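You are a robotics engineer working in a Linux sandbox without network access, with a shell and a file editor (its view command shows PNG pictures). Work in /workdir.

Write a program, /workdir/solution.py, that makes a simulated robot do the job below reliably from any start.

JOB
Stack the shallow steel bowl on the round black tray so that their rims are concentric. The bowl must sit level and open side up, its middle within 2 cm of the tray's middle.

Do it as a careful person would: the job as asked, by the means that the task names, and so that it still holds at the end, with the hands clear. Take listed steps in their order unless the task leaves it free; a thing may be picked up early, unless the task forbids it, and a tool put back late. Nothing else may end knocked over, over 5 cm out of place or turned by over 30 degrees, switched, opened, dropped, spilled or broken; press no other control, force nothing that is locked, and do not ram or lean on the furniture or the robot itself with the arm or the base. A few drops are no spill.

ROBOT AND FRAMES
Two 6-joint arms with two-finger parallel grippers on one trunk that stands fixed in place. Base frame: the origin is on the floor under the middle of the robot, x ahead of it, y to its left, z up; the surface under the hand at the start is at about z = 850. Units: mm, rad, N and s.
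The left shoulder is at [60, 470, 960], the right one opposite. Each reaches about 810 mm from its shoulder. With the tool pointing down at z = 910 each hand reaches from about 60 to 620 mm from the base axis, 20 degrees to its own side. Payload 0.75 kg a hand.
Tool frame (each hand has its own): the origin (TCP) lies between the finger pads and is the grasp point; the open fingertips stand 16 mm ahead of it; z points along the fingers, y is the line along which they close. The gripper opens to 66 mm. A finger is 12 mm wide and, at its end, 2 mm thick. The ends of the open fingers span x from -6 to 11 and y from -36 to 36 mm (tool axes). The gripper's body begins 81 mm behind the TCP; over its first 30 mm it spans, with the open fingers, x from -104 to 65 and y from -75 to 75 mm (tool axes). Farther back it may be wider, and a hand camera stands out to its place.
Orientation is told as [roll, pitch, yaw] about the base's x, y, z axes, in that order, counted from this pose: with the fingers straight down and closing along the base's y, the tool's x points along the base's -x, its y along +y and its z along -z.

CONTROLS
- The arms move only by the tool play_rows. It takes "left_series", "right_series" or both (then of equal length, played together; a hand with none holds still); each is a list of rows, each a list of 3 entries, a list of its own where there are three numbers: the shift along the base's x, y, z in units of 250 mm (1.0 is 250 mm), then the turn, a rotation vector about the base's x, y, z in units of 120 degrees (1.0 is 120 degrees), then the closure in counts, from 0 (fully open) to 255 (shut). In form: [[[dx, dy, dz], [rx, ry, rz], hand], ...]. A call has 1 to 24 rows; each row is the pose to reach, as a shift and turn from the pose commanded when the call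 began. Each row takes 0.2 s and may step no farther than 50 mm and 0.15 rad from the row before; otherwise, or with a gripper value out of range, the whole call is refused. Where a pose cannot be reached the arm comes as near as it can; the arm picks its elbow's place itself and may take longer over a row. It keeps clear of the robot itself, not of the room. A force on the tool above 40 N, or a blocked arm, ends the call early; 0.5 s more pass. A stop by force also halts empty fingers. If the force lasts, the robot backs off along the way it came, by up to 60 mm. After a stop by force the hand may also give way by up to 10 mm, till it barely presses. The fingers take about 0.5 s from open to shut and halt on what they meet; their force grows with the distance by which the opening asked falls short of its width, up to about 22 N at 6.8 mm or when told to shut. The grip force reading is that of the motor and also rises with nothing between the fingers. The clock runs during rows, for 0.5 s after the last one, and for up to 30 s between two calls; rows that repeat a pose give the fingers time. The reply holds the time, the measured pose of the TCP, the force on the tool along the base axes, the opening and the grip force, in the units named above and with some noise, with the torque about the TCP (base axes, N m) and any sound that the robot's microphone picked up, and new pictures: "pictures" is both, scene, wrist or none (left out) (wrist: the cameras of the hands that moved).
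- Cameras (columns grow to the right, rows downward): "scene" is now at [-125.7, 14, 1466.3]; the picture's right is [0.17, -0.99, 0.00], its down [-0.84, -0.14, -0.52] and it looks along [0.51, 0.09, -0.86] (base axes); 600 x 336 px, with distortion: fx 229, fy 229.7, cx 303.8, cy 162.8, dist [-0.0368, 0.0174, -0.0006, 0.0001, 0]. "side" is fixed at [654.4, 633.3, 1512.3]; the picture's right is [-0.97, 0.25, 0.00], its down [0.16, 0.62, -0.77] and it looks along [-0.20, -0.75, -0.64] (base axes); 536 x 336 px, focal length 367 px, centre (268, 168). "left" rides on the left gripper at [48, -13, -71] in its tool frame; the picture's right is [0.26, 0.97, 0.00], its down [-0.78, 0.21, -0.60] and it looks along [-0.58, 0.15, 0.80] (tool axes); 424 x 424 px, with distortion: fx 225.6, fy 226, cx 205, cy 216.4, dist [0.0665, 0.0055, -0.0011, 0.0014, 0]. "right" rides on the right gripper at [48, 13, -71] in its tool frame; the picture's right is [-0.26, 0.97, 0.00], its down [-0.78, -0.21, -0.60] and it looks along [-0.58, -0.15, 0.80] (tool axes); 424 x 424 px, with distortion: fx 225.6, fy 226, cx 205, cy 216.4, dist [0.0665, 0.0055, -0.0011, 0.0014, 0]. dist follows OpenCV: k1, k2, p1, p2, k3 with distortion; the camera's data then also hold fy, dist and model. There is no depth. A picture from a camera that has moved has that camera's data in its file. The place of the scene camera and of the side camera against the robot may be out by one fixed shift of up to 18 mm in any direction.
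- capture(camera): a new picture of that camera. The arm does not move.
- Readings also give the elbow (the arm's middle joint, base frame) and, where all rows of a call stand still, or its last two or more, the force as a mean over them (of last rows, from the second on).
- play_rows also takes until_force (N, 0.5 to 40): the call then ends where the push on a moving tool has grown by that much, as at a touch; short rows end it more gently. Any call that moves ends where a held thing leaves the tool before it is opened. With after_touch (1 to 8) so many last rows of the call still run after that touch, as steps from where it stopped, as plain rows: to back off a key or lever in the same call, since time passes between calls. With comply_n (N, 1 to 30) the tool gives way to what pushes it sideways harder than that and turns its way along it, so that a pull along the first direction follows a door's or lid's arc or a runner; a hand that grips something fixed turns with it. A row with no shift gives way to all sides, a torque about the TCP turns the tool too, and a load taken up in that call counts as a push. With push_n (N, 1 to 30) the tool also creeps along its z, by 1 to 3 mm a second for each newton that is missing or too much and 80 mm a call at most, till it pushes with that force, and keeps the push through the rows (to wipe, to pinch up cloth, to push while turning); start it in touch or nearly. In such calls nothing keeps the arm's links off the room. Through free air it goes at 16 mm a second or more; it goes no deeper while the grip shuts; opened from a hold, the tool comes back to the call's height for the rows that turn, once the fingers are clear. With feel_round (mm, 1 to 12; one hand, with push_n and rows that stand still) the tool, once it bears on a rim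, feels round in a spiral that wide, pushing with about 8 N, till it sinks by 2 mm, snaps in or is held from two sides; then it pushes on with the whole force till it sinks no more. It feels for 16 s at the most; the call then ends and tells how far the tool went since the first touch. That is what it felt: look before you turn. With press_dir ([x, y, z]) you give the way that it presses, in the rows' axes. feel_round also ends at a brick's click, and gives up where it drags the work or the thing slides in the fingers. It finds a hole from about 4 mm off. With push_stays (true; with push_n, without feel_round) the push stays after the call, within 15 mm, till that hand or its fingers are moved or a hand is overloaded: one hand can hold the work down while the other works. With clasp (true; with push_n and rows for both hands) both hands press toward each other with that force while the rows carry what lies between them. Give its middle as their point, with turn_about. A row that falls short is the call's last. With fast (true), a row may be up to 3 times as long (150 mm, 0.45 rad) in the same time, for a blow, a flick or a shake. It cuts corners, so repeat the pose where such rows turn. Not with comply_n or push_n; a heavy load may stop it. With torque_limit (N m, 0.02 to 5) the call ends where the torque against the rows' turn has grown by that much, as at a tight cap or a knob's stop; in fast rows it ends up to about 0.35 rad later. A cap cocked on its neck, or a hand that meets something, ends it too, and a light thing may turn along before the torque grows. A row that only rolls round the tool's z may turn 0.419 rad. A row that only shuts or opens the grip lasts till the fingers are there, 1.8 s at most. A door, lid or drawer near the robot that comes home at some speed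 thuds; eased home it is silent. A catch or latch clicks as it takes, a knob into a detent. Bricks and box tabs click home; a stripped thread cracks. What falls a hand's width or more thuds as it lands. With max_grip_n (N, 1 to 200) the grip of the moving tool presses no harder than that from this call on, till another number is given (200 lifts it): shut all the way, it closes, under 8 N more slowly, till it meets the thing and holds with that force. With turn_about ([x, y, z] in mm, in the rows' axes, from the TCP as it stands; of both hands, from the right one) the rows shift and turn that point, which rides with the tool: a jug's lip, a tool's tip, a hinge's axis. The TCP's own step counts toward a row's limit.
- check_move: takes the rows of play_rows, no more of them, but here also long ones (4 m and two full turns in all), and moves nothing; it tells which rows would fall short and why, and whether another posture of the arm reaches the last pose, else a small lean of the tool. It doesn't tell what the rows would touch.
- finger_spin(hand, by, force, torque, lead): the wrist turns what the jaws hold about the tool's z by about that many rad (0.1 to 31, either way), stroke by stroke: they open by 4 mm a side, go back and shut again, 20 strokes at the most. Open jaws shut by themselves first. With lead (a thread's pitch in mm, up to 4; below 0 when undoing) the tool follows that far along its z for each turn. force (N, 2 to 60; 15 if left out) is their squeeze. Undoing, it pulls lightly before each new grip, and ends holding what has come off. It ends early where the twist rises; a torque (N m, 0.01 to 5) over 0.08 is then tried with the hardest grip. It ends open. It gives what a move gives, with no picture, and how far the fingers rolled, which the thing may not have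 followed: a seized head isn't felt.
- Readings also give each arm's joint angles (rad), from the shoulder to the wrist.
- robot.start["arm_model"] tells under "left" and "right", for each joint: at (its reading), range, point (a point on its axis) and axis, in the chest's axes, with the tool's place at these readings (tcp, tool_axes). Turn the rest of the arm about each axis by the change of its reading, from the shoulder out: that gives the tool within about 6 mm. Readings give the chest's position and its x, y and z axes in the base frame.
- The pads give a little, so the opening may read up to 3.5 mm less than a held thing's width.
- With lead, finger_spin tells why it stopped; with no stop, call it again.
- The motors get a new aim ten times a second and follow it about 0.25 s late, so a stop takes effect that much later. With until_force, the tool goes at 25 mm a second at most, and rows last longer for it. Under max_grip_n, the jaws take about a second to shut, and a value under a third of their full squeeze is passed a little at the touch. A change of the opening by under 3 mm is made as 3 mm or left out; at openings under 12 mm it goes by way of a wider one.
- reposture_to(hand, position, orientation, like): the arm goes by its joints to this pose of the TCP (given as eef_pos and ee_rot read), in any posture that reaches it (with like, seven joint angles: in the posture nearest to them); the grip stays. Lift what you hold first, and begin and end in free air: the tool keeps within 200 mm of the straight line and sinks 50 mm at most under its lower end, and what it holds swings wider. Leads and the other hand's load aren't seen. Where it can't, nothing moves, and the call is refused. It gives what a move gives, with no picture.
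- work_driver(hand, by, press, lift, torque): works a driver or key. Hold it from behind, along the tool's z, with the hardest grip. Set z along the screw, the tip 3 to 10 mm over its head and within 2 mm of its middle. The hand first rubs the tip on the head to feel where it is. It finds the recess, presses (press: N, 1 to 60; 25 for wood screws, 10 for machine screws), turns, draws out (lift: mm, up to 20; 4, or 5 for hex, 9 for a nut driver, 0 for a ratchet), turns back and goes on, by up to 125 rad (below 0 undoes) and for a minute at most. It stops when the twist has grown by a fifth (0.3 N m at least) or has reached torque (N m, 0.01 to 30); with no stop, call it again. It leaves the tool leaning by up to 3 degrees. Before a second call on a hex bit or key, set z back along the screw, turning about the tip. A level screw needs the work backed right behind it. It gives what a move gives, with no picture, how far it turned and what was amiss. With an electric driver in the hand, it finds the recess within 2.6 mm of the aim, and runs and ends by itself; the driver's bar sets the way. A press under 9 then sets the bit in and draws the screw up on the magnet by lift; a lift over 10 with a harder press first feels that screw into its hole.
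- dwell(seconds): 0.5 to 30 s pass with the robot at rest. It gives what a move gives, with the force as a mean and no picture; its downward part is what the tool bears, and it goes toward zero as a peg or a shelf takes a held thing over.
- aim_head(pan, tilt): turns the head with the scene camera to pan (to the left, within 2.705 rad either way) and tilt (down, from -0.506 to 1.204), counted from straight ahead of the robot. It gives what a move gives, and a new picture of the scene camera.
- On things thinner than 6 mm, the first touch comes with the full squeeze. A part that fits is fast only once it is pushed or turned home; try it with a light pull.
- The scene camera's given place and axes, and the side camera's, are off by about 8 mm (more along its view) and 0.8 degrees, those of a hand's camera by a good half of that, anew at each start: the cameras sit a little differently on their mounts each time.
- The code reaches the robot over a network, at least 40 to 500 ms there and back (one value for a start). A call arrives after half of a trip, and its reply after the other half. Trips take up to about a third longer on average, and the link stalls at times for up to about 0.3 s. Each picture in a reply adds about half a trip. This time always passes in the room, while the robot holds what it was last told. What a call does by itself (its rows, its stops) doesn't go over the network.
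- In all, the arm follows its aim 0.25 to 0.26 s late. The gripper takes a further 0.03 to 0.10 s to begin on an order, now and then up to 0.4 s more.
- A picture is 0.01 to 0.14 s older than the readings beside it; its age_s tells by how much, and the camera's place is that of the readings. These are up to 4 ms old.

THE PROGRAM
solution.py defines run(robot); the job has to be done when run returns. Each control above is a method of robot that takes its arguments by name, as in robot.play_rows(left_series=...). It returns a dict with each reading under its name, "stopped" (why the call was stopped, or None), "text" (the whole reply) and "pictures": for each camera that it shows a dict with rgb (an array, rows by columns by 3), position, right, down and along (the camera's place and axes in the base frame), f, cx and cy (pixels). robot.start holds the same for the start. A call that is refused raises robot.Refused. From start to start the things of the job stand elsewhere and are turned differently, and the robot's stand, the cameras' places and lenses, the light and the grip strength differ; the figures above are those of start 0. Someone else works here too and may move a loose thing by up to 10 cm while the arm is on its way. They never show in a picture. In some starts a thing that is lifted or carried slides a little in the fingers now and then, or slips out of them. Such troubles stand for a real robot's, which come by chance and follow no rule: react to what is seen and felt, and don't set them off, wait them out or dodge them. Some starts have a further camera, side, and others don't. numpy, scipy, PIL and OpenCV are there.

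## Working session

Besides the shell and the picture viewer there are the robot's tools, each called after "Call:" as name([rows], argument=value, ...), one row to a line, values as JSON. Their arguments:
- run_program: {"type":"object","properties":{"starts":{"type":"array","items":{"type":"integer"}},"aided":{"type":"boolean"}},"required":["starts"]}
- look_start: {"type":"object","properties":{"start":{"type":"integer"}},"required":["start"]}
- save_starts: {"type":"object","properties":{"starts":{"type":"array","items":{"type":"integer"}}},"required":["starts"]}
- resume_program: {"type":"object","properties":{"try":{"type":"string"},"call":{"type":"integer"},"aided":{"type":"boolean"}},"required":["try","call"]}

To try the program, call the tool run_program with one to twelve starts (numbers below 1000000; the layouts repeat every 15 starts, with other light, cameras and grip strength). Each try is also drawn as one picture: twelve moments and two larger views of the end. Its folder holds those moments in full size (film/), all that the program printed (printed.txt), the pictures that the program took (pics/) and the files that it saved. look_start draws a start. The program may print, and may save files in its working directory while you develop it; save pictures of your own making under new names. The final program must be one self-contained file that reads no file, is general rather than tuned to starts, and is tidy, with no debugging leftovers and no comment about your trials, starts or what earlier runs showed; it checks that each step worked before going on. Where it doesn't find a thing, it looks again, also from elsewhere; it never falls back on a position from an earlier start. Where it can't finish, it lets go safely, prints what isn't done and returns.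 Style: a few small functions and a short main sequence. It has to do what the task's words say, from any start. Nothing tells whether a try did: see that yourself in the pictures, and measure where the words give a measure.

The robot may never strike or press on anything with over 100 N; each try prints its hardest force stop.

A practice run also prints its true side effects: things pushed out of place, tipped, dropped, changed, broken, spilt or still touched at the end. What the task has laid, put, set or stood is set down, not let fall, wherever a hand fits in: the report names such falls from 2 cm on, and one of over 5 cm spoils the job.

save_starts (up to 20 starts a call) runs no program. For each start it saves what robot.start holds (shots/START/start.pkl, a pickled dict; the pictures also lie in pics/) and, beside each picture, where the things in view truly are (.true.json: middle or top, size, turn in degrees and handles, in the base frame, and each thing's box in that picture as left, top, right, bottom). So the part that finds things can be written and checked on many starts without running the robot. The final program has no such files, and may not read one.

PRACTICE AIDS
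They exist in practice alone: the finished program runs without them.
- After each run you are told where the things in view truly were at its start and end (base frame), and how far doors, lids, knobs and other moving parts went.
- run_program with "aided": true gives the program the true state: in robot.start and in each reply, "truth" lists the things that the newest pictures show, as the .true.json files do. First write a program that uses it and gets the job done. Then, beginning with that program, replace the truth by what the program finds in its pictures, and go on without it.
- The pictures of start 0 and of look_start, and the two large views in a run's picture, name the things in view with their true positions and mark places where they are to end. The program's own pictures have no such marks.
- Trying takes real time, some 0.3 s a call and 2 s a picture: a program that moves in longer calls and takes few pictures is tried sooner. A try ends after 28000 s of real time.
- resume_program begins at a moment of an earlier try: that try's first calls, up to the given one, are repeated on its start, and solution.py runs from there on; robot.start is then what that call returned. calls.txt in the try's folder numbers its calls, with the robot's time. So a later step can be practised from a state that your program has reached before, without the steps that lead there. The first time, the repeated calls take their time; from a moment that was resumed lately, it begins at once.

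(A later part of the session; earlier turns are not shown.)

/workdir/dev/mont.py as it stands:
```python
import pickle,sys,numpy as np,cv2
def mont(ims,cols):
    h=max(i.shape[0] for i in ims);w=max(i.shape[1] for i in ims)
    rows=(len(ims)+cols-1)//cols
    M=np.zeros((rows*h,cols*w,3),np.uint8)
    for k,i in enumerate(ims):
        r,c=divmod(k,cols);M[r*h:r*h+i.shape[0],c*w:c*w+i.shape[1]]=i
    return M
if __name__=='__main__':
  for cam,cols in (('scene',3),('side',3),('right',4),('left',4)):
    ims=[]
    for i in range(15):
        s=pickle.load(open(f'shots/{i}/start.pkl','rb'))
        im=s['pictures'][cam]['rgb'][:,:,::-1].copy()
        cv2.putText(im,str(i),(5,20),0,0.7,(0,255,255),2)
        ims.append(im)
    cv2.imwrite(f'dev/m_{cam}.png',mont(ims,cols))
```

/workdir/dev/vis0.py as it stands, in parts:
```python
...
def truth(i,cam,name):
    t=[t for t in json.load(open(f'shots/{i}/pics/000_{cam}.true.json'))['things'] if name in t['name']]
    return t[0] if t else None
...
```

Call:
run_program(starts=[3], aided=true)

```text
start 3: the program ran to its end; ended at 46 s after 25 calls; force stops 0; side effects: none; picture: runs/002_start3/film.png
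truly, at the start (base frame, mm): garnish bowl middle [390.0, -93.0, 876.0], turned 14.0 degrees; round tray middle [441.0, 328.0, 862.0], turned -87.0 degrees
truly, at the end (base frame, mm): garnish bowl middle [443.0, 318.0, 880.0], turned 49.0 degrees; round tray middle [441.0, 328.0, 862.0], turned -87.0 degrees; shaker lid middle [580.0, -400.0, 1004.0], turned -90.0 degrees; shaker tin middle [580.0, -400.0, 920.0], turned -90.0 degrees; sponge middle [540.0, -570.0, 866.0]; jigger middle [540.0, -730.0, 894.0], turned -90.0 degrees
rr [0.4 1.  0.5] [-0.  -0.4  0.1] F [0.2, -0.2, 5.5] [0.29, 0.49, -0.02] gap 3.3 33.0 None
   truth down15 garnish bowl [439.0, 321.0, 901.0] 3 [869.0, 932.0]
   truth down15 round tray [441.0, 328.0, 862.0] 0 [850.0, 874.0]
down8 left t 31.6 at [358.9 359.1 905.5] err [-0.3  0.6 -1.7] [0.1 0.4 0.1] F [0.2, 2.0, 5.1] [0.09, 0.49, 0.03] gap 3.3 33.3 None
   truth down8 garnish bowl [439.0, 320.0, 890.0] 2 [861.0, 920.0]
   truth down8 round tray [441.0, 328.0, 862.0] 0 [850.0, 874.0]
down4 left t 32.9 at [359.9 357.4 904.3] err [ 0.7 -1.1  1.1] [-0.1 -0.  -0.5] F [0.5, -2.0, 5.4] [0.3, 0.49, -0.05] gap 3.3 33.0 None
   truth down4 garnish bowl [439.0, 318.0, 890.0] 2 [859.0, 921.0]
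   truth down4 round tray [441.0, 328.0, 862.0] 0 [850.0, 874.0]
down0 left t 34.2 at [359.4 359.2 899. ] err [ 0.2  0.7 -0.2] [0.1 0.1 0.1] F [1.3, 0.9, 5.4] [0.18, 0.51, 0.08] gap 3.3 33.3 None
   truth down0 garnish bowl [439.0, 320.0, 884.0] 2 [854.0, 915.0]
   truth down0 round tray [441.0, 328.0, 862.0] 0 [850.0, 874.0]
down-4 left t 35.5 at [358.8 358.5 895.9] err [-0.4  0.   0.7] [-0.2  0.   0.2] F [0.3, -1.0, 6.6] [0.18, 0.42, -0.02] gap 3.3 32.8 None
   truth down-4 garnish bowl [438.0, 320.0, 882.0] 2 [851.0, 913.0]
   truth down-4 round tray [441.0, 328.0, 862.0] 0 [850.0, 874.0]
down-8 left t 36.8 at [361.3 358.  894.5] err [ 2.1 -0.5  3.3] [-0.4 -0.7  0.3] F [0.0, 2.2, 12.3] [-0.05, 0.4, 0.0] gap 3.3 33.1 None
   truth down-8 garnish bowl [441.0, 319.0, 883.0] 3 [849.0, 916.0]
   truth down-8 round tray [441.0, 328.0, 862.0] 0 [850.0, 874.0]
open left t 39.5 at [361.7 357.9 894.6] err [ 0.4 -0.1  0.1] [-0.1 -0.2  0.4] F [-2.4, 0.6, -0.6] [0.03, -0.26, -0.04] gap 50.2 0.2 None
   truth open garnish bowl [443.0, 318.0, 880.0] 0 [854.0, 905.0]
   truth open round tray [441.0, 328.0, 862.0] 0 [850.0, 874.0]
out left t 41.5 at [316.8 373.8 960.8] err [ -3.9   1.  -12.5] [ 1.1  1.5 -0.5] F [1.4, -1.5, -8.9] [-0.01, -0.37, -0.01] gap 50.2 0.0 None
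   truth out garnish bowl [443.0, 318.0, 880.0] 0 [854.0, 905.0]
   truth out round tray [441.0, 328.0, 862.0] 0 [850.0, 874.0]
up left t 43.0 at [ 319.5  370.7 1052.6] err [ 2.7 -3.1  2.6] [-0.1  0.3 -0. ] F [1.3, 1.0, -7.6] [-0.2, -0.26, -0.03] gap 66.0 0.1 None
park left t 46.1 at [ 268.8  470.9 1104.6] err [-1.2  0.9  4.6] [-1.8  0.8 -0.1] F [-6.5, -2.7, -8.8] [-0.12, -0.35, -0.01] gap 66.0 0.0 None
   truth end garnish bowl [443.0, 318.0, 880.0] 0 [854.0, 905.0]
   truth end round tray [441.0, 328.0, 862.0] 0 [850.0, 874.0]
```

```bash
cd /workdir; ls runs/002_start3 runs/002_start3/pics; grep -v tray runs/002_start3/printed.txt | head -60; cat runs/002_start3/calls.txt | cut -c1-200 | head
```

```text
runs/002_start3:
calls.txt
film
film.png
log.pkl
pics
printed.txt
solution.py

runs/002_start3/pics:
000_left.json
000_left.png
000_right.json
000_right.png
000_scene.json
000_scene.png
000_side.json
000_side.png
004_scene.json
004_scene.png
006_left.json
006_left.png
006_scene.json
006_scene.png
008_left.json
008_left.png
008_scene.json
008_scene.png
010_left.json
010_left.png
010_scene.json
010_scene.png
011_left.json
011_left.png
011_scene.json
011_scene.png
013_left.json
013_left.png
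013_scene.json
013_scene.png
015_left.json
015_left.png
015_scene.json
015_scene.png
016_left.json
016_left.png
017_left.json
017_left.png
018_left.json
018_left.png
020_left.json
020_left.png
021_left.json
021_left.png
022_left.json
022_left.png
023_left.json
023_left.png
023_scene.json
023_scene.png
024_left.json
024_left.png
024_scene.json
024_scene.png
027_scene.json
027_scene.png
   truth start garnish bowl [390.0, -93.0, 876.0] 0 [850.0, 901.0]
park left t 2.0 at [ 273.5  468.3 1100.8] err [ 3.5 -1.7  0.8] [0. 0. 0.] F [10.2, -1.1, 5.4] [0.14, -0.37, 0.09] gap 66.0 0.0 None
park right t 5.2 at [ 272.6 -471.  1103. ] err [ 2.6 -1.   3. ] [ 1.1  0.7 -0.2] F [7.4, 0.6, -0.1] [-0.13, -0.36, -0.03] gap 66.0 0.1 None
   truth survey garnish bowl [390.0, -93.0, 876.0] 0 [850.0, 901.0]
view left t 10.5 at [ 298.1  -18.  1004.2] err [-5.   5.8 -3.9] [ 1.4 -0.4  0.2] F [-6.3, 14.4, -2.1] [0.27, 0.22, 0.04] gap 66.0 0.1 None
view+ left t 11.5 at [ 301.8  -24.7 1008.2] err [-1.3 -0.9  0.1] [ 0.  -0.1  0.3] F [-6.9, 14.4, -2.7] [0.35, 0.02, 0.03] gap 66.0 0.2 None
   truth view+ garnish bowl [390.0, -93.0, 876.0] 0 [850.0, 901.0]
pre left t 13.1 at [333.7   3.3 944.3] err [ 0.9 -1.3  3.6] [-0.6  0.1 -0.1] F [1.3, -3.9, 4.8] [0.4, 0.05, 0.01] gap 66.0 0.1 None
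pre+ left t 14.1 at [334.1   4.6 942.1] err [1.3 0.  1.4] [-0.3 -0.1 -0.1] F [-0.7, 2.0, 2.7] [-0.18, 0.02, 0.02] gap 66.0 0.0 None
   truth pre+ garnish bowl [390.0, -93.0, 876.0] 0 [850.0, 901.0]
in left t 16.0 at [345.8 -14.9 887.8] err [-0.1  2.8 -4.4] [0.5 0.4 0. ] F [-7.9, 13.2, 0.9] [0.28, 0.29, 0.03] gap 66.0 0.0 None
in+ left t 17.0 at [346.7 -17.9 891.4] err [ 0.8 -0.2 -0.8] [0.1 0.  0.1] F [-6.9, 12.8, 0.7] [0.1, 0.18, 0.0] gap 66.0 0.1 None
   truth in+ garnish bowl [390.0, -93.0, 876.0] 0 [850.0, 901.0]
shut left t 19.0 at [346.2 -18.6 890.9] err [-0.5 -0.7 -0.5] [ 0.2 -0.3 -0.3] F [-7.2, 13.3, 0.7] [-0.18, -0.17, -0.03] gap 3.3 33.5 None
   truth shut garnish bowl [385.0, -96.0, 878.0] 2 [847.0, 909.0]
time_s: 19.0
left_eef_pos: [346.2, -18.6, 890.9]
left_ee_rot: [-0.487, -0.006, 0.527]
left_ft_force: [-7.2, 13.3, 0.7]
left_mean force: [-7.49, 13.3, 0.51]
left_moment: [-0.18, -0.17, -0.03]
left_finger_gap: 3.3
left_gripper_force: 33.5
left_joint angles: [1.042, 0.515, 0.0, 1.482, -0.005, 0.658, 1.571]
left_elbow: [161.0, 297.9, 1191.9]
right_eef_pos: [271.5, -471.2, 1103.8]
right_ee_rot: [0.02, 0.011, -0.005]
right_ft_force: [4.4, 0.3, 0.9]
right_mean force: [5.12, 0.46, 0.38]
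right_moment: [-0.07, -0.15, -0.09]
right_finger_gap: 66.0
right_gripper_force: 0.1
right_joint angles: [-0.024, -0.468, 0.0, 1.874, 0.019, 1.747, -0.017]
right_elbow: [-21.9, -468.1, 1255.0]
left joints allow a turn about the tool's z of: [4.538, -1.396]
chest position: [-0.0, -0.1, 960.0]
chest axes: [[1.0, 0.0, 0.0], [0.0, 1.0, 0.0], [0.0, 0.0, 1.0]]
head pan, tilt: [0.052, 0.85]
lift left t 20.9 at [343.6 -15.5 912.6] err [ -2.3   2.2 -24.6] [ 2.2  1.2 -0.2] F [1.7, -3.8, -8.9] [-0.05, -0.21, -0.01] gap 3.3 32.7 None
lift+ left t 22.4 at [346.  -18.9 936.7] err [ 0.1 -1.2 -0.5] [0.1 0.  0.2] F [2.2, -4.3, -8.3] [0.12, -0.09, -0.02] gap 3.3 32.7 None
   truth lift+ garnish bowl [385.0, -96.0, 924.0] 2 [893.0, 954.0]
over left t 26.5 at [361.1 352.9 961.9] err [ 1.9 -5.6 24.7] [-1.  -2.  -0.1] F [12.3, -6.9, -3.6] [0.01, -0.26, -0.01] gap 3.3 33.7 None
over+ left t 27.8 at [357.2 359.9 945.5] err [-2.   1.4  8.3] [-0.2 -1.   0.1] F [0.8, -1.3, 6.1] [0.12, 0.5, 0.03] gap 3.3 32.9 None
   truth over+ garnish bowl [437.0, 321.0, 932.0] 3 [899.0, 966.0]
down15 left t 30.1 at [359.6 359.5 914.7] err [0.4 1.  0.5] [-0.  -0.4  0.1] F [0.2, -0.2, 5.5] [0.29, 0.49, -0.02] gap 3.3 33.0 None
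   truth down15 garnish bowl [439.0, 321.0, 901.0] 3 [869.0, 932.0]
down8 left t 31.6 at [358.9 359.1 905.5] err [-0.3  0.6 -1.7] [0.1 0.4 0.1] F [0.2, 2.0, 5.1] [0.09, 0.49, 0.03] gap 3.3 33.3 None
   truth down8 garnish bowl [439.0, 320.0, 890.0] 2 [861.0, 920.0]
down4 left t 32.9 at [359.9 357.4 904.3] err [ 0.7 -1.1  1.1] [-0.1 -0.  -0.5] F [0.5, -2.0, 5.4] [0.3, 0.49, -0.05] gap 3.3 33.0 None
   truth down4 garnish bowl [439.0, 318.0, 890.0] 2 [859.0, 921.0]
down0 left t 34.2 at [359.4 359.2 899. ] err [ 0.2  0.7 -0.2] [0.1 0.1 0.1] F [1.3, 0.9, 5.4] [0.18, 0.51, 0.08] gap 3.3 33.3 None
   truth down0 garnish bowl [439.0, 320.0, 884.0] 2 [854.0, 915.0]
down-4 left t 35.5 at [358.8 358.5 895.9] err [-0.4  0.   0.7] [-0.2  0.   0.2] F [0.3, -1.0, 6.6] [0.18, 0.42, -0.02] gap 3.3 32.8 None
   truth down-4 garnish bowl [438.0, 320.0, 882.0] 2 [851.0, 913.0]
down-8 left t 36.8 at [361.3 358.  894.5] err [ 2.1 -0.5  3.3] [-0.4 -0.7  0.3] F [0.0, 2.2, 12.3] [-0.05, 0.4, 0.0] gap 3.3 33.1 None
   truth down-8 garnish bowl [441.0, 319.0, 883.0] 3 [849.0, 916.0]
open left t 39.5 at [361.7 357.9 894.6] err [ 0.4 -0.1  0.1] [-0.1 -0.2  0.4] F [-2.4, 0.6, -0.6] [0.03, -0.26, -0.04] gap 50.2 0.2 None
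   truth open garnish bowl [443.0, 318.0, 880.0] 0 [854.0, 905.0]
out left t 41.5 at [316.8 373.8 960.8] err [ -3.9   1.  -12.5] [ 1.1  1.5 -0.5] F [1.4, -1.5, -8.9] [-0.01, -0.37, -0.01] gap 50.2 0.0 None
   truth out garnish bowl [443.0, 318.0, 880.0] 0 [854.0, 905.0]
1 2.0 s play_rows
2 5.2 s play_rows
3 6.6 s aim_head
4 10.5 s play_rows
5 11.5 s play_rows
6 13.1 s play_rows
7 14.1 s play_rows
8 16.0 s play_rows
9 17.0 s play_rows
10 19.0 s play_rows
```

View /workdir/runs/002_start3/film.png

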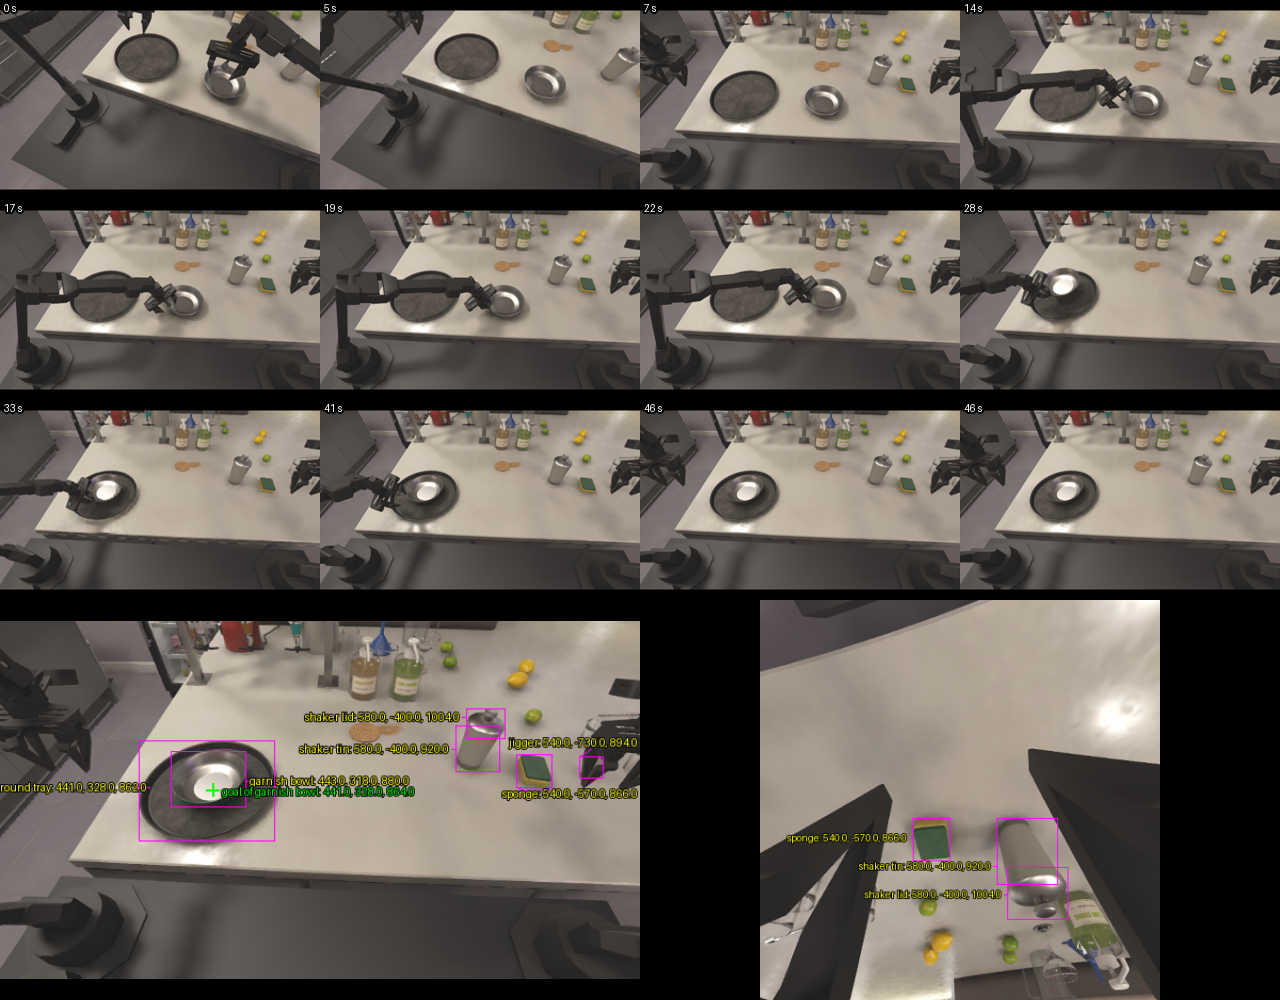

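```bash
cd /workdir; cat > dev/show.py <<'E'
import pickle,sys,cv2,numpy as np
sys.path.insert(0,'dev')
from mont import mont
L=pickle.load(open(sys.argv[1]+'/log.pkl','rb'))
W=[];S=[]
for tag,r in L[1:]:
    for c,p in r['pictures'].items():
        im=p['rgb'][:,:,::-1].copy();cv2.putText(im,tag,(5,20),0,.7,(0,255,255),2)
        (S if c=='scene' else W).append(im)
cv2.imwrite('dev/w.png',mont(W,4));cv2.imwrite('dev/s.png',mont(S,3))
E
python3 dev/show.py runs/002_start3
```

```text
(no output)
```

View /workdir/dev/w.png

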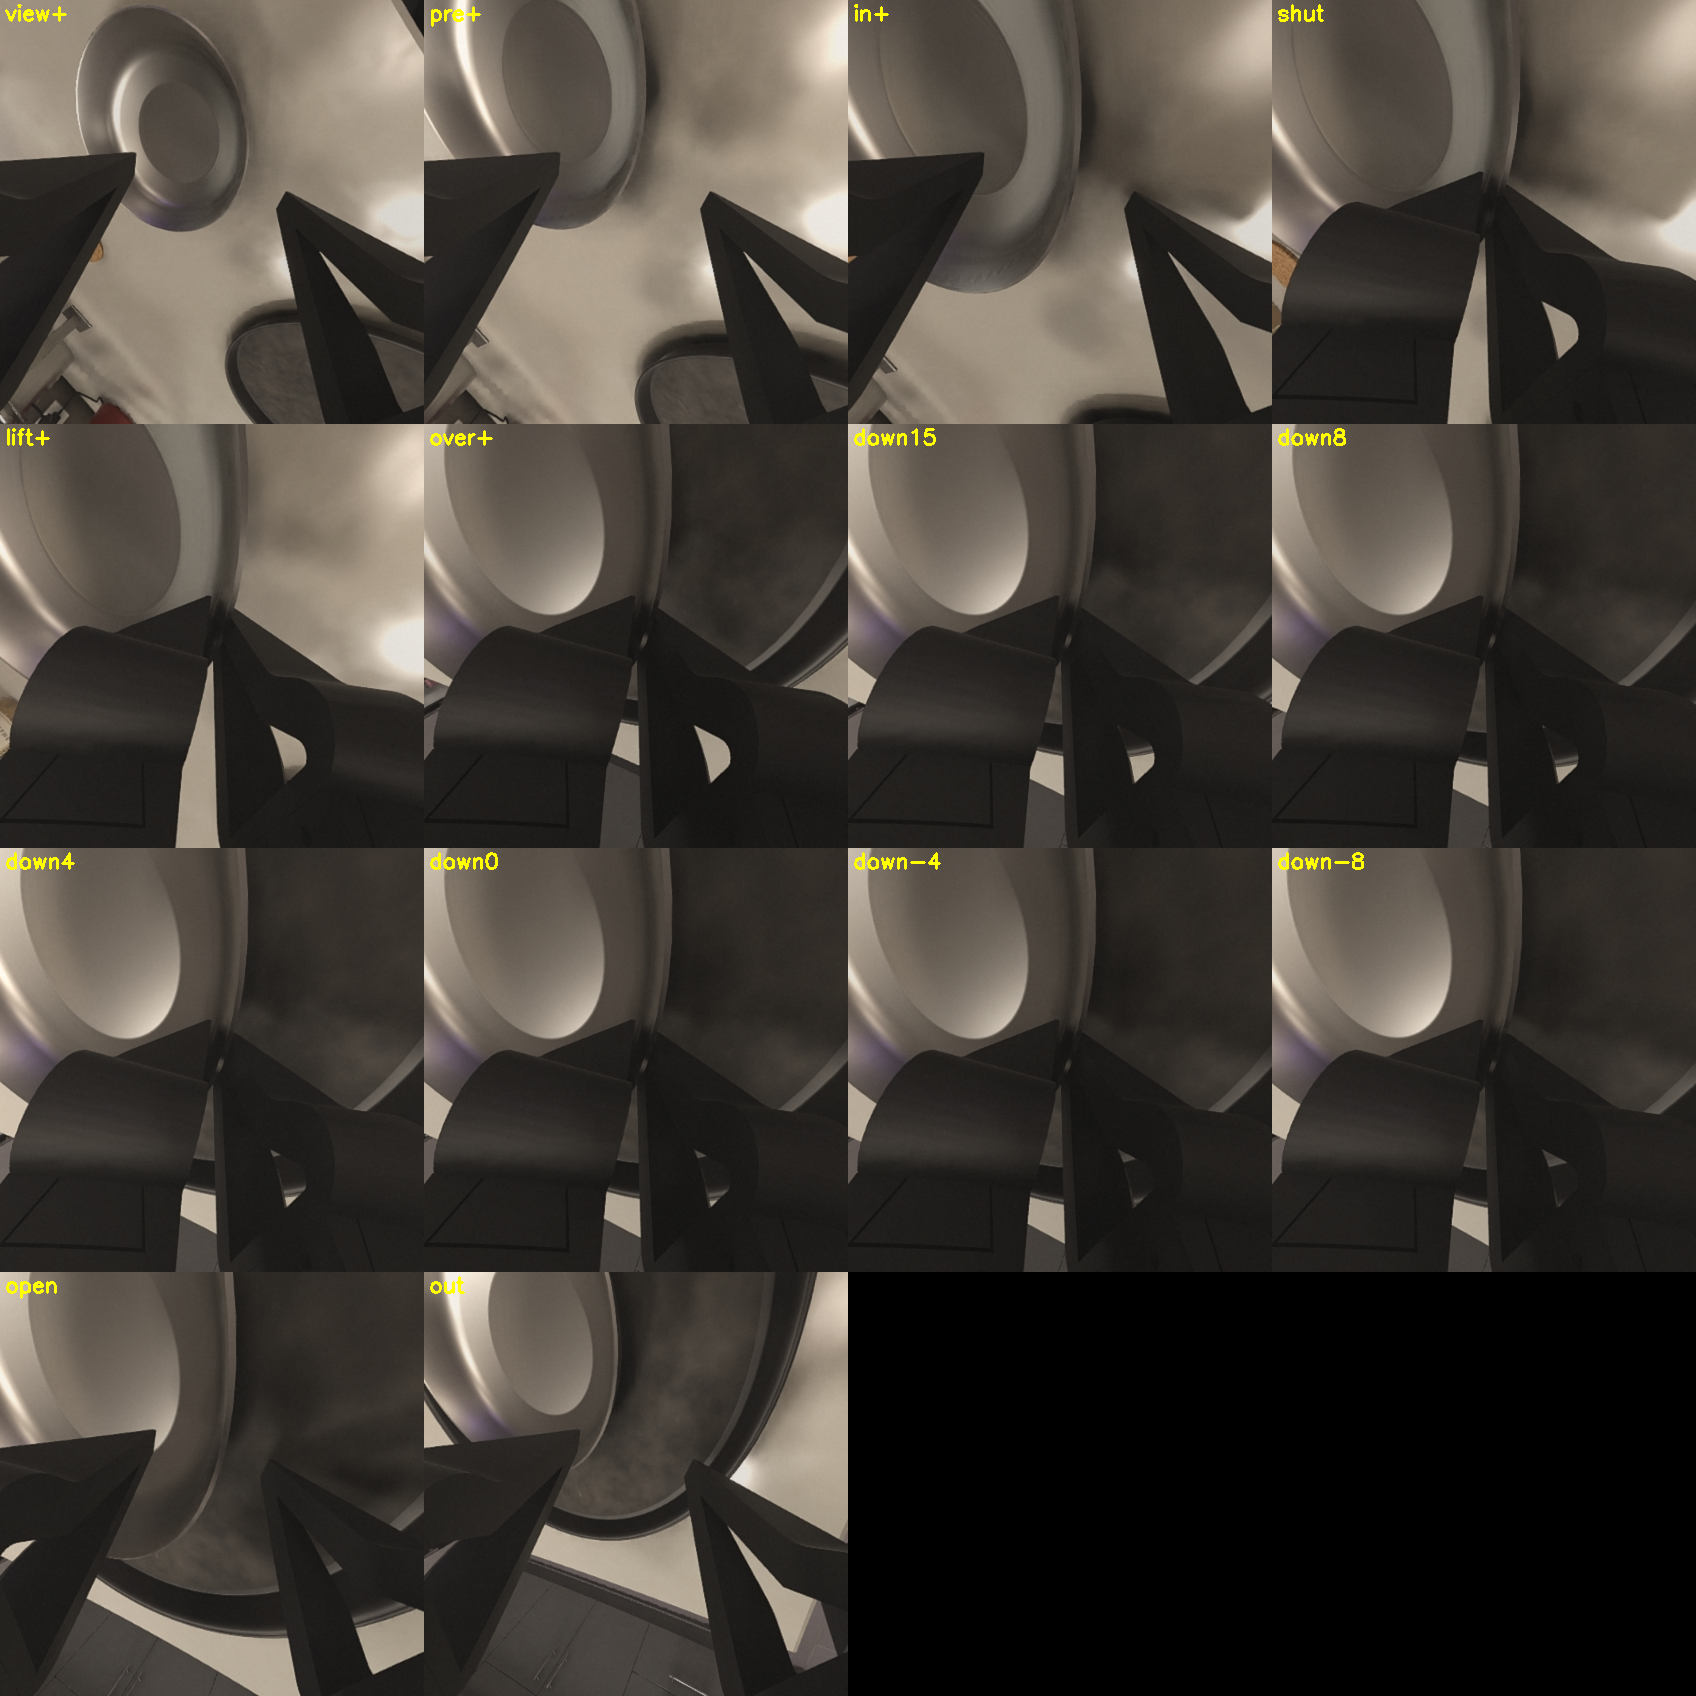

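View /workdir/dev/s.png

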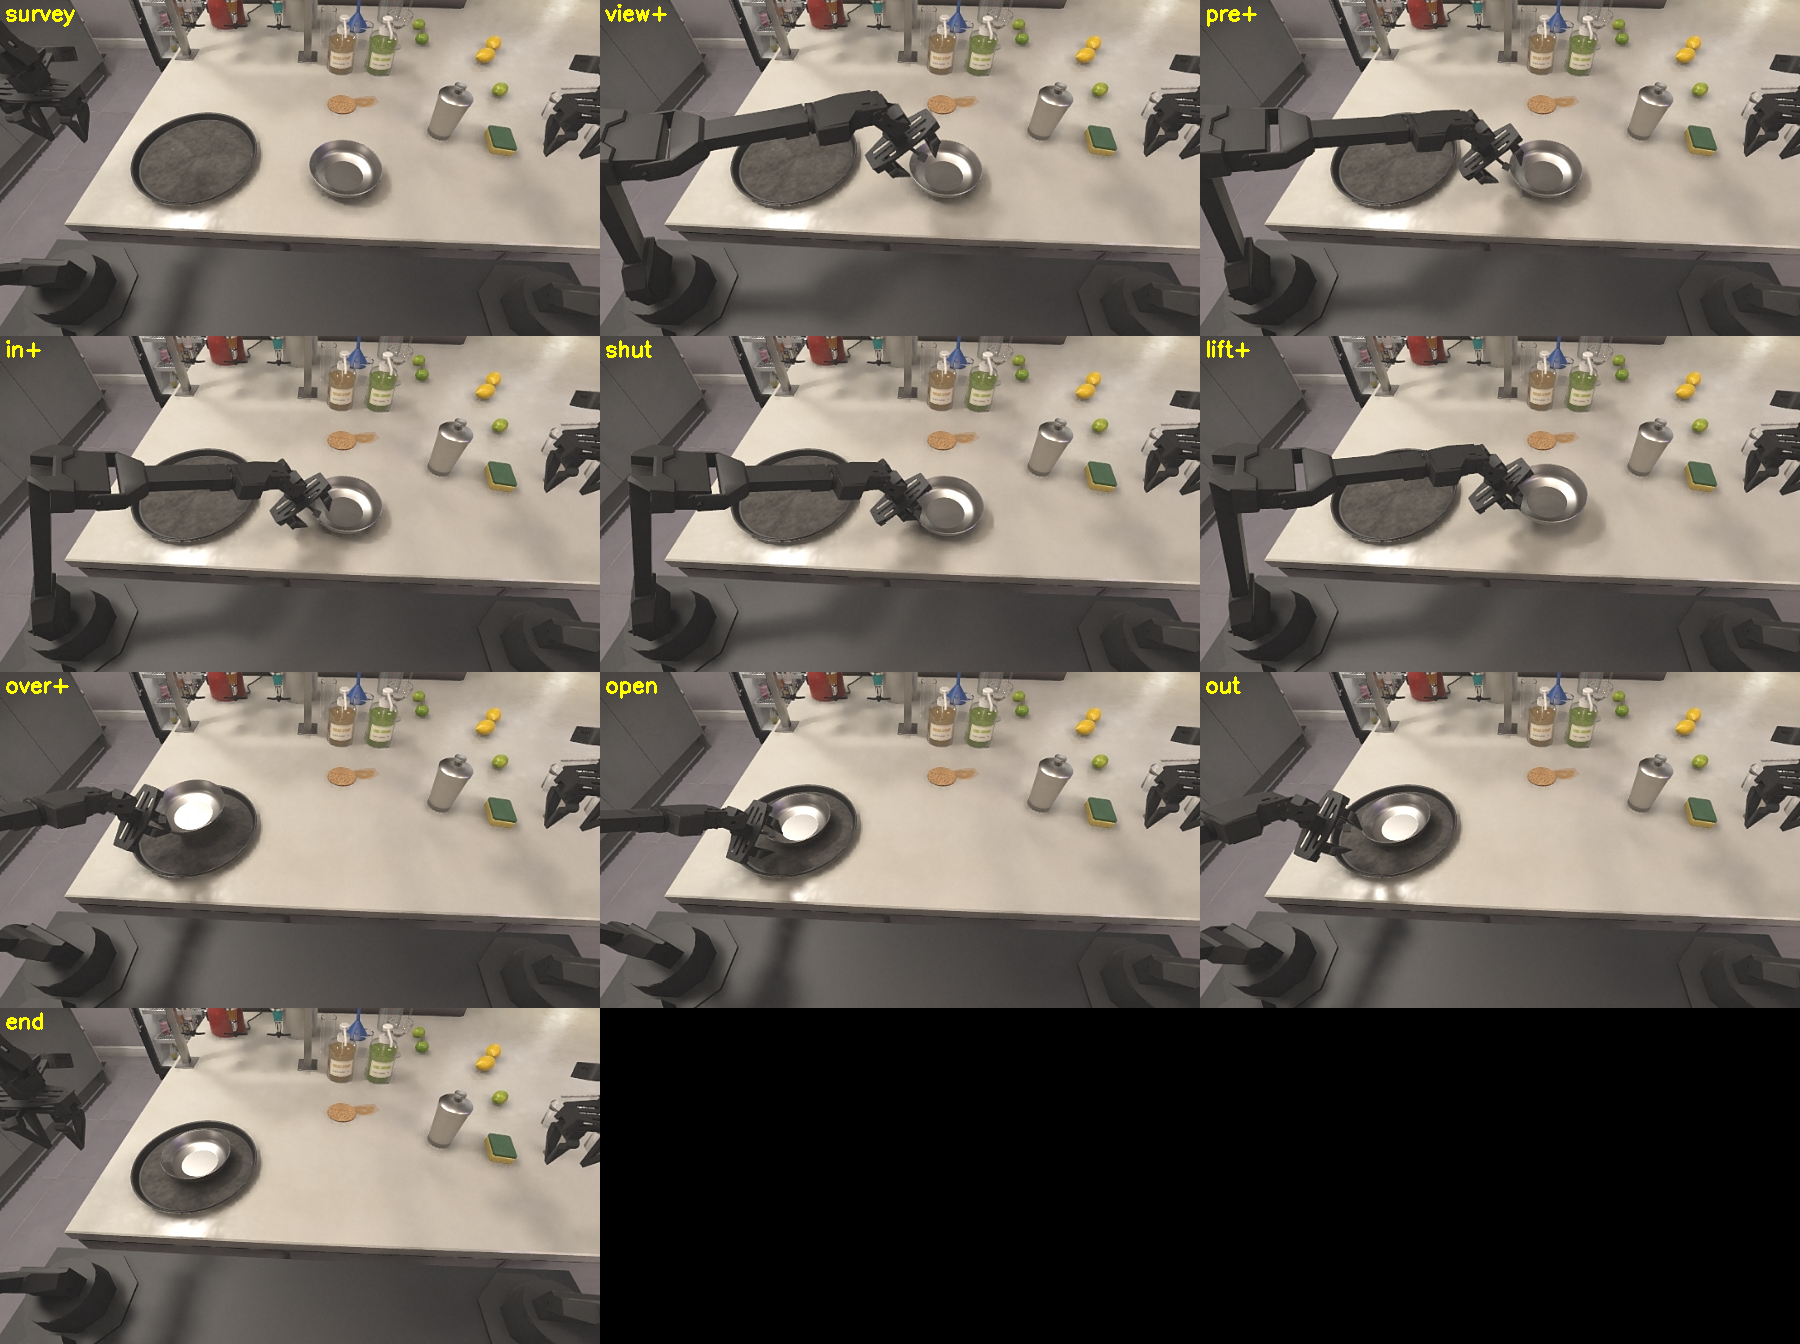

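```bash
cd /workdir; cat > solution.py <<'E'
import numpy as np, pickle
from scipy.spatial.transform import Rotation as Rot
np.set_printoptions(precision=1,suppress=True,linewidth=160)
SH={'left':np.array([60,470,960.]),'right':np.array([60,-470,960.])}
DOWN=Rot.from_euler('y',np.pi)
TILT=np.radians(28)
LOG=[]
class Lost(Exception): pass
class Rig:
    def __init__(s,robot):
        s.robot=robot;s.now=robot.start;s.grip={'left':0,'right':0};s.truth={}
        s.note('start',robot.start)
    def note(s,tag,r):
        if r.get('pictures'):
            for t in r.get('truth') or []: s.truth[t['name']]=t
            LOG.append((tag,dict(r)))
            print('   truth',tag,[(t['name'][-4:],t['centre'],t.get('tilt')) for t in r.get('truth') or [] if 'bowl' in t['name'] or 'tray' in t['name']])
    def foot(s,n):
        t=s.truth[n];return np.array(t['centre'])-[0,0,26 if 'bowl' in n else 8]
    def pose(s,side):
        return np.array(s.now[side+'_eef_pos']),Rot.from_euler('xyz',s.now[side+'_ee_rot'])*DOWN
    def move(s,side,p,R,step=35,tag='',hold=1,**kw):
        p0,R0=s.pose(side);d=p-p0;w=(R*R0.inv()).as_rotvec()
        n=int(max(np.linalg.norm(d)/step,np.linalg.norm(w)/0.13))+1
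        if n>22:
            s.move(side,p0+d/2,Rot.from_rotvec(w/2)*R0,step);return s.move(side,p,R,step,tag,hold,**kw)
        fr=list(np.arange(1,n+1)/n)+[1]*hold
        rows=[[list(d*f/250),list(w*f/np.radians(120)),s.grip[side]] for f in fr]
        s.now=s.robot.play_rows(**{side+'_series':rows},**kw)
        p1,R1=s.pose(side)
        print(tag,side,'t',s.now['time_s'],'at',p1,'err',p1-p,np.degrees((R1*R.inv()).as_rotvec()),'F',s.now[side+'_ft_force'],'gap',s.now[side+'_finger_gap'],s.now[side+'_gripper_force'],s.now['stopped'])
        if s.now['stopped'] or 'sound' in s.now['text']: print('!!',s.now['text'])
        s.note(tag,s.now)
        if tag[:4] in('lift','carr','over','down') and (s.now['stopped'] or s.now[side+'_finger_gap']<1.5): raise Lost
    def go(s,side,p,R,tag='',step=35,**kw):
        s.move(side,p,R,step,tag);s.move(side,p,R,step,tag+'+',**kw)
    def fingers(s,side,c,tag='',**kw):
        s.grip[side]=c;s.move(side,*s.pose(side),tag=tag,hold=3,**kw)
def grasp_pose(c,az,sgn):
    u=np.array([np.cos(az),np.sin(az),0]);ez=np.array([0,0,1.])
    z=u*np.sin(TILT)-ez*np.cos(TILT);y=sgn*(u*np.cos(TILT)+ez*np.sin(TILT))
    return c-92*u+51*ez+11*z,Rot.from_matrix(np.c_[np.cross(y,z),y,z])
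def azim(side,c):
    d=c-SH[side];return np.arctan2(d[1],d[0])
def park(g,side):
    g.move(side,SH[side]+[210,0,140],DOWN,tag='park')
def view(g,side,b,sgn,tag):
    p,R=grasp_pose(b,azim(side,b),sgn);x,y,z=R.as_matrix().T
    g.move(side,p-150*z+65*x+55*sgn*y,R,tag=tag,pictures='wrist')
def carry(g,side,t,sgn):
    g.grip[side]=0
    view(g,side,g.foot('garnish bowl'),sgn,'view')
    b=g.foot('garnish bowl')
    p,R=grasp_pose(b,azim(side,b),sgn);x,y,z=R.as_matrix().T
    g.grip[side]=60
    g.go(side,p-60*z,R,'pre',pictures='wrist')
    if np.linalg.norm(g.foot('garnish bowl')-b)>10: print('MOVED');raise Lost
    g.go(side,p,R,'in',step=15,pictures='wrist')
    if np.linalg.norm(g.foot('garnish bowl')-b)>10: print('MOVED');raise Lost
    g.fingers(side,255,'shut')
    g.go(side,p+[0,0,36],R,'lift',step=10,pictures='wrist')
    tray=t is None
    if tray: t=g.foot('round tray')
    n=int(np.linalg.norm(t-b)/60)+1
    for f in np.arange(1,n+1)/n:
        c=np.r_[(b+(t-b)*f)[:2],850+38]
        g.move(side,*grasp_pose(c,azim(side,c),sgn),step=20,tag='carry',hold=0)
    g.move(side,*grasp_pose(c,azim(side,c),sgn),step=20,tag='over',hold=0,pictures='both')
    if tray: t=g.foot('round tray')
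    q,Q=grasp_pose(t,azim(side,t),sgn)
    for h in (20,12,8,4,0,-4,-8):
        g.move(side,q+[0,0,h],Q,step=6,tag=f'down{h}',hold=1,**({'pictures':'both'} if h==12 else {}))
    g.fingers(side,60,'open')
    return t
def out(g,side):
    g.grip[side]=60
    p,R=g.pose(side)
    g.move(side,p-60*R.as_matrix()[:,2]+[0,0,50],R,step=20,tag='out')
    g.grip[side]=0
def run(robot):
    g=Rig(robot)
    try:
        park(g,'left');park(g,'right')
        g.note('survey',robot.aim_head(pan=0.05,tilt=0.85))
        flip=int(robot.start['pictures']['scene']['f'])%3==0
        for k in range(5):
            b=g.foot('garnish bowl')
            if np.linalg.norm((b-g.foot('round tray'))[:2])<20: break
            side='left'
            try:
                if np.linalg.norm(b-SH['left'])>700:
                    side='right';sgn=-1 if b[0]>520 or flip else 1
                    spot=np.array([400,-80,850.])
                    if np.linalg.norm(g.foot('round tray')-spot)<330: spot=np.array([310,-150,850.])
                    t=carry(g,'right',spot,sgn)
                else:
                    sgn=1 if flip else -1
                    t=carry(g,'left',None,sgn)
                out(g,side)
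                view(g,side,t,sgn,'check')
            except Lost:
                g.fingers(side,60,'lost',pictures='both');out(g,side)
            park(g,side)
            g.note('survey',robot.capture(camera='scene'))
    finally:
        pickle.dump(LOG,open('log.pkl','wb'))
E
```

```text
(no output)
```

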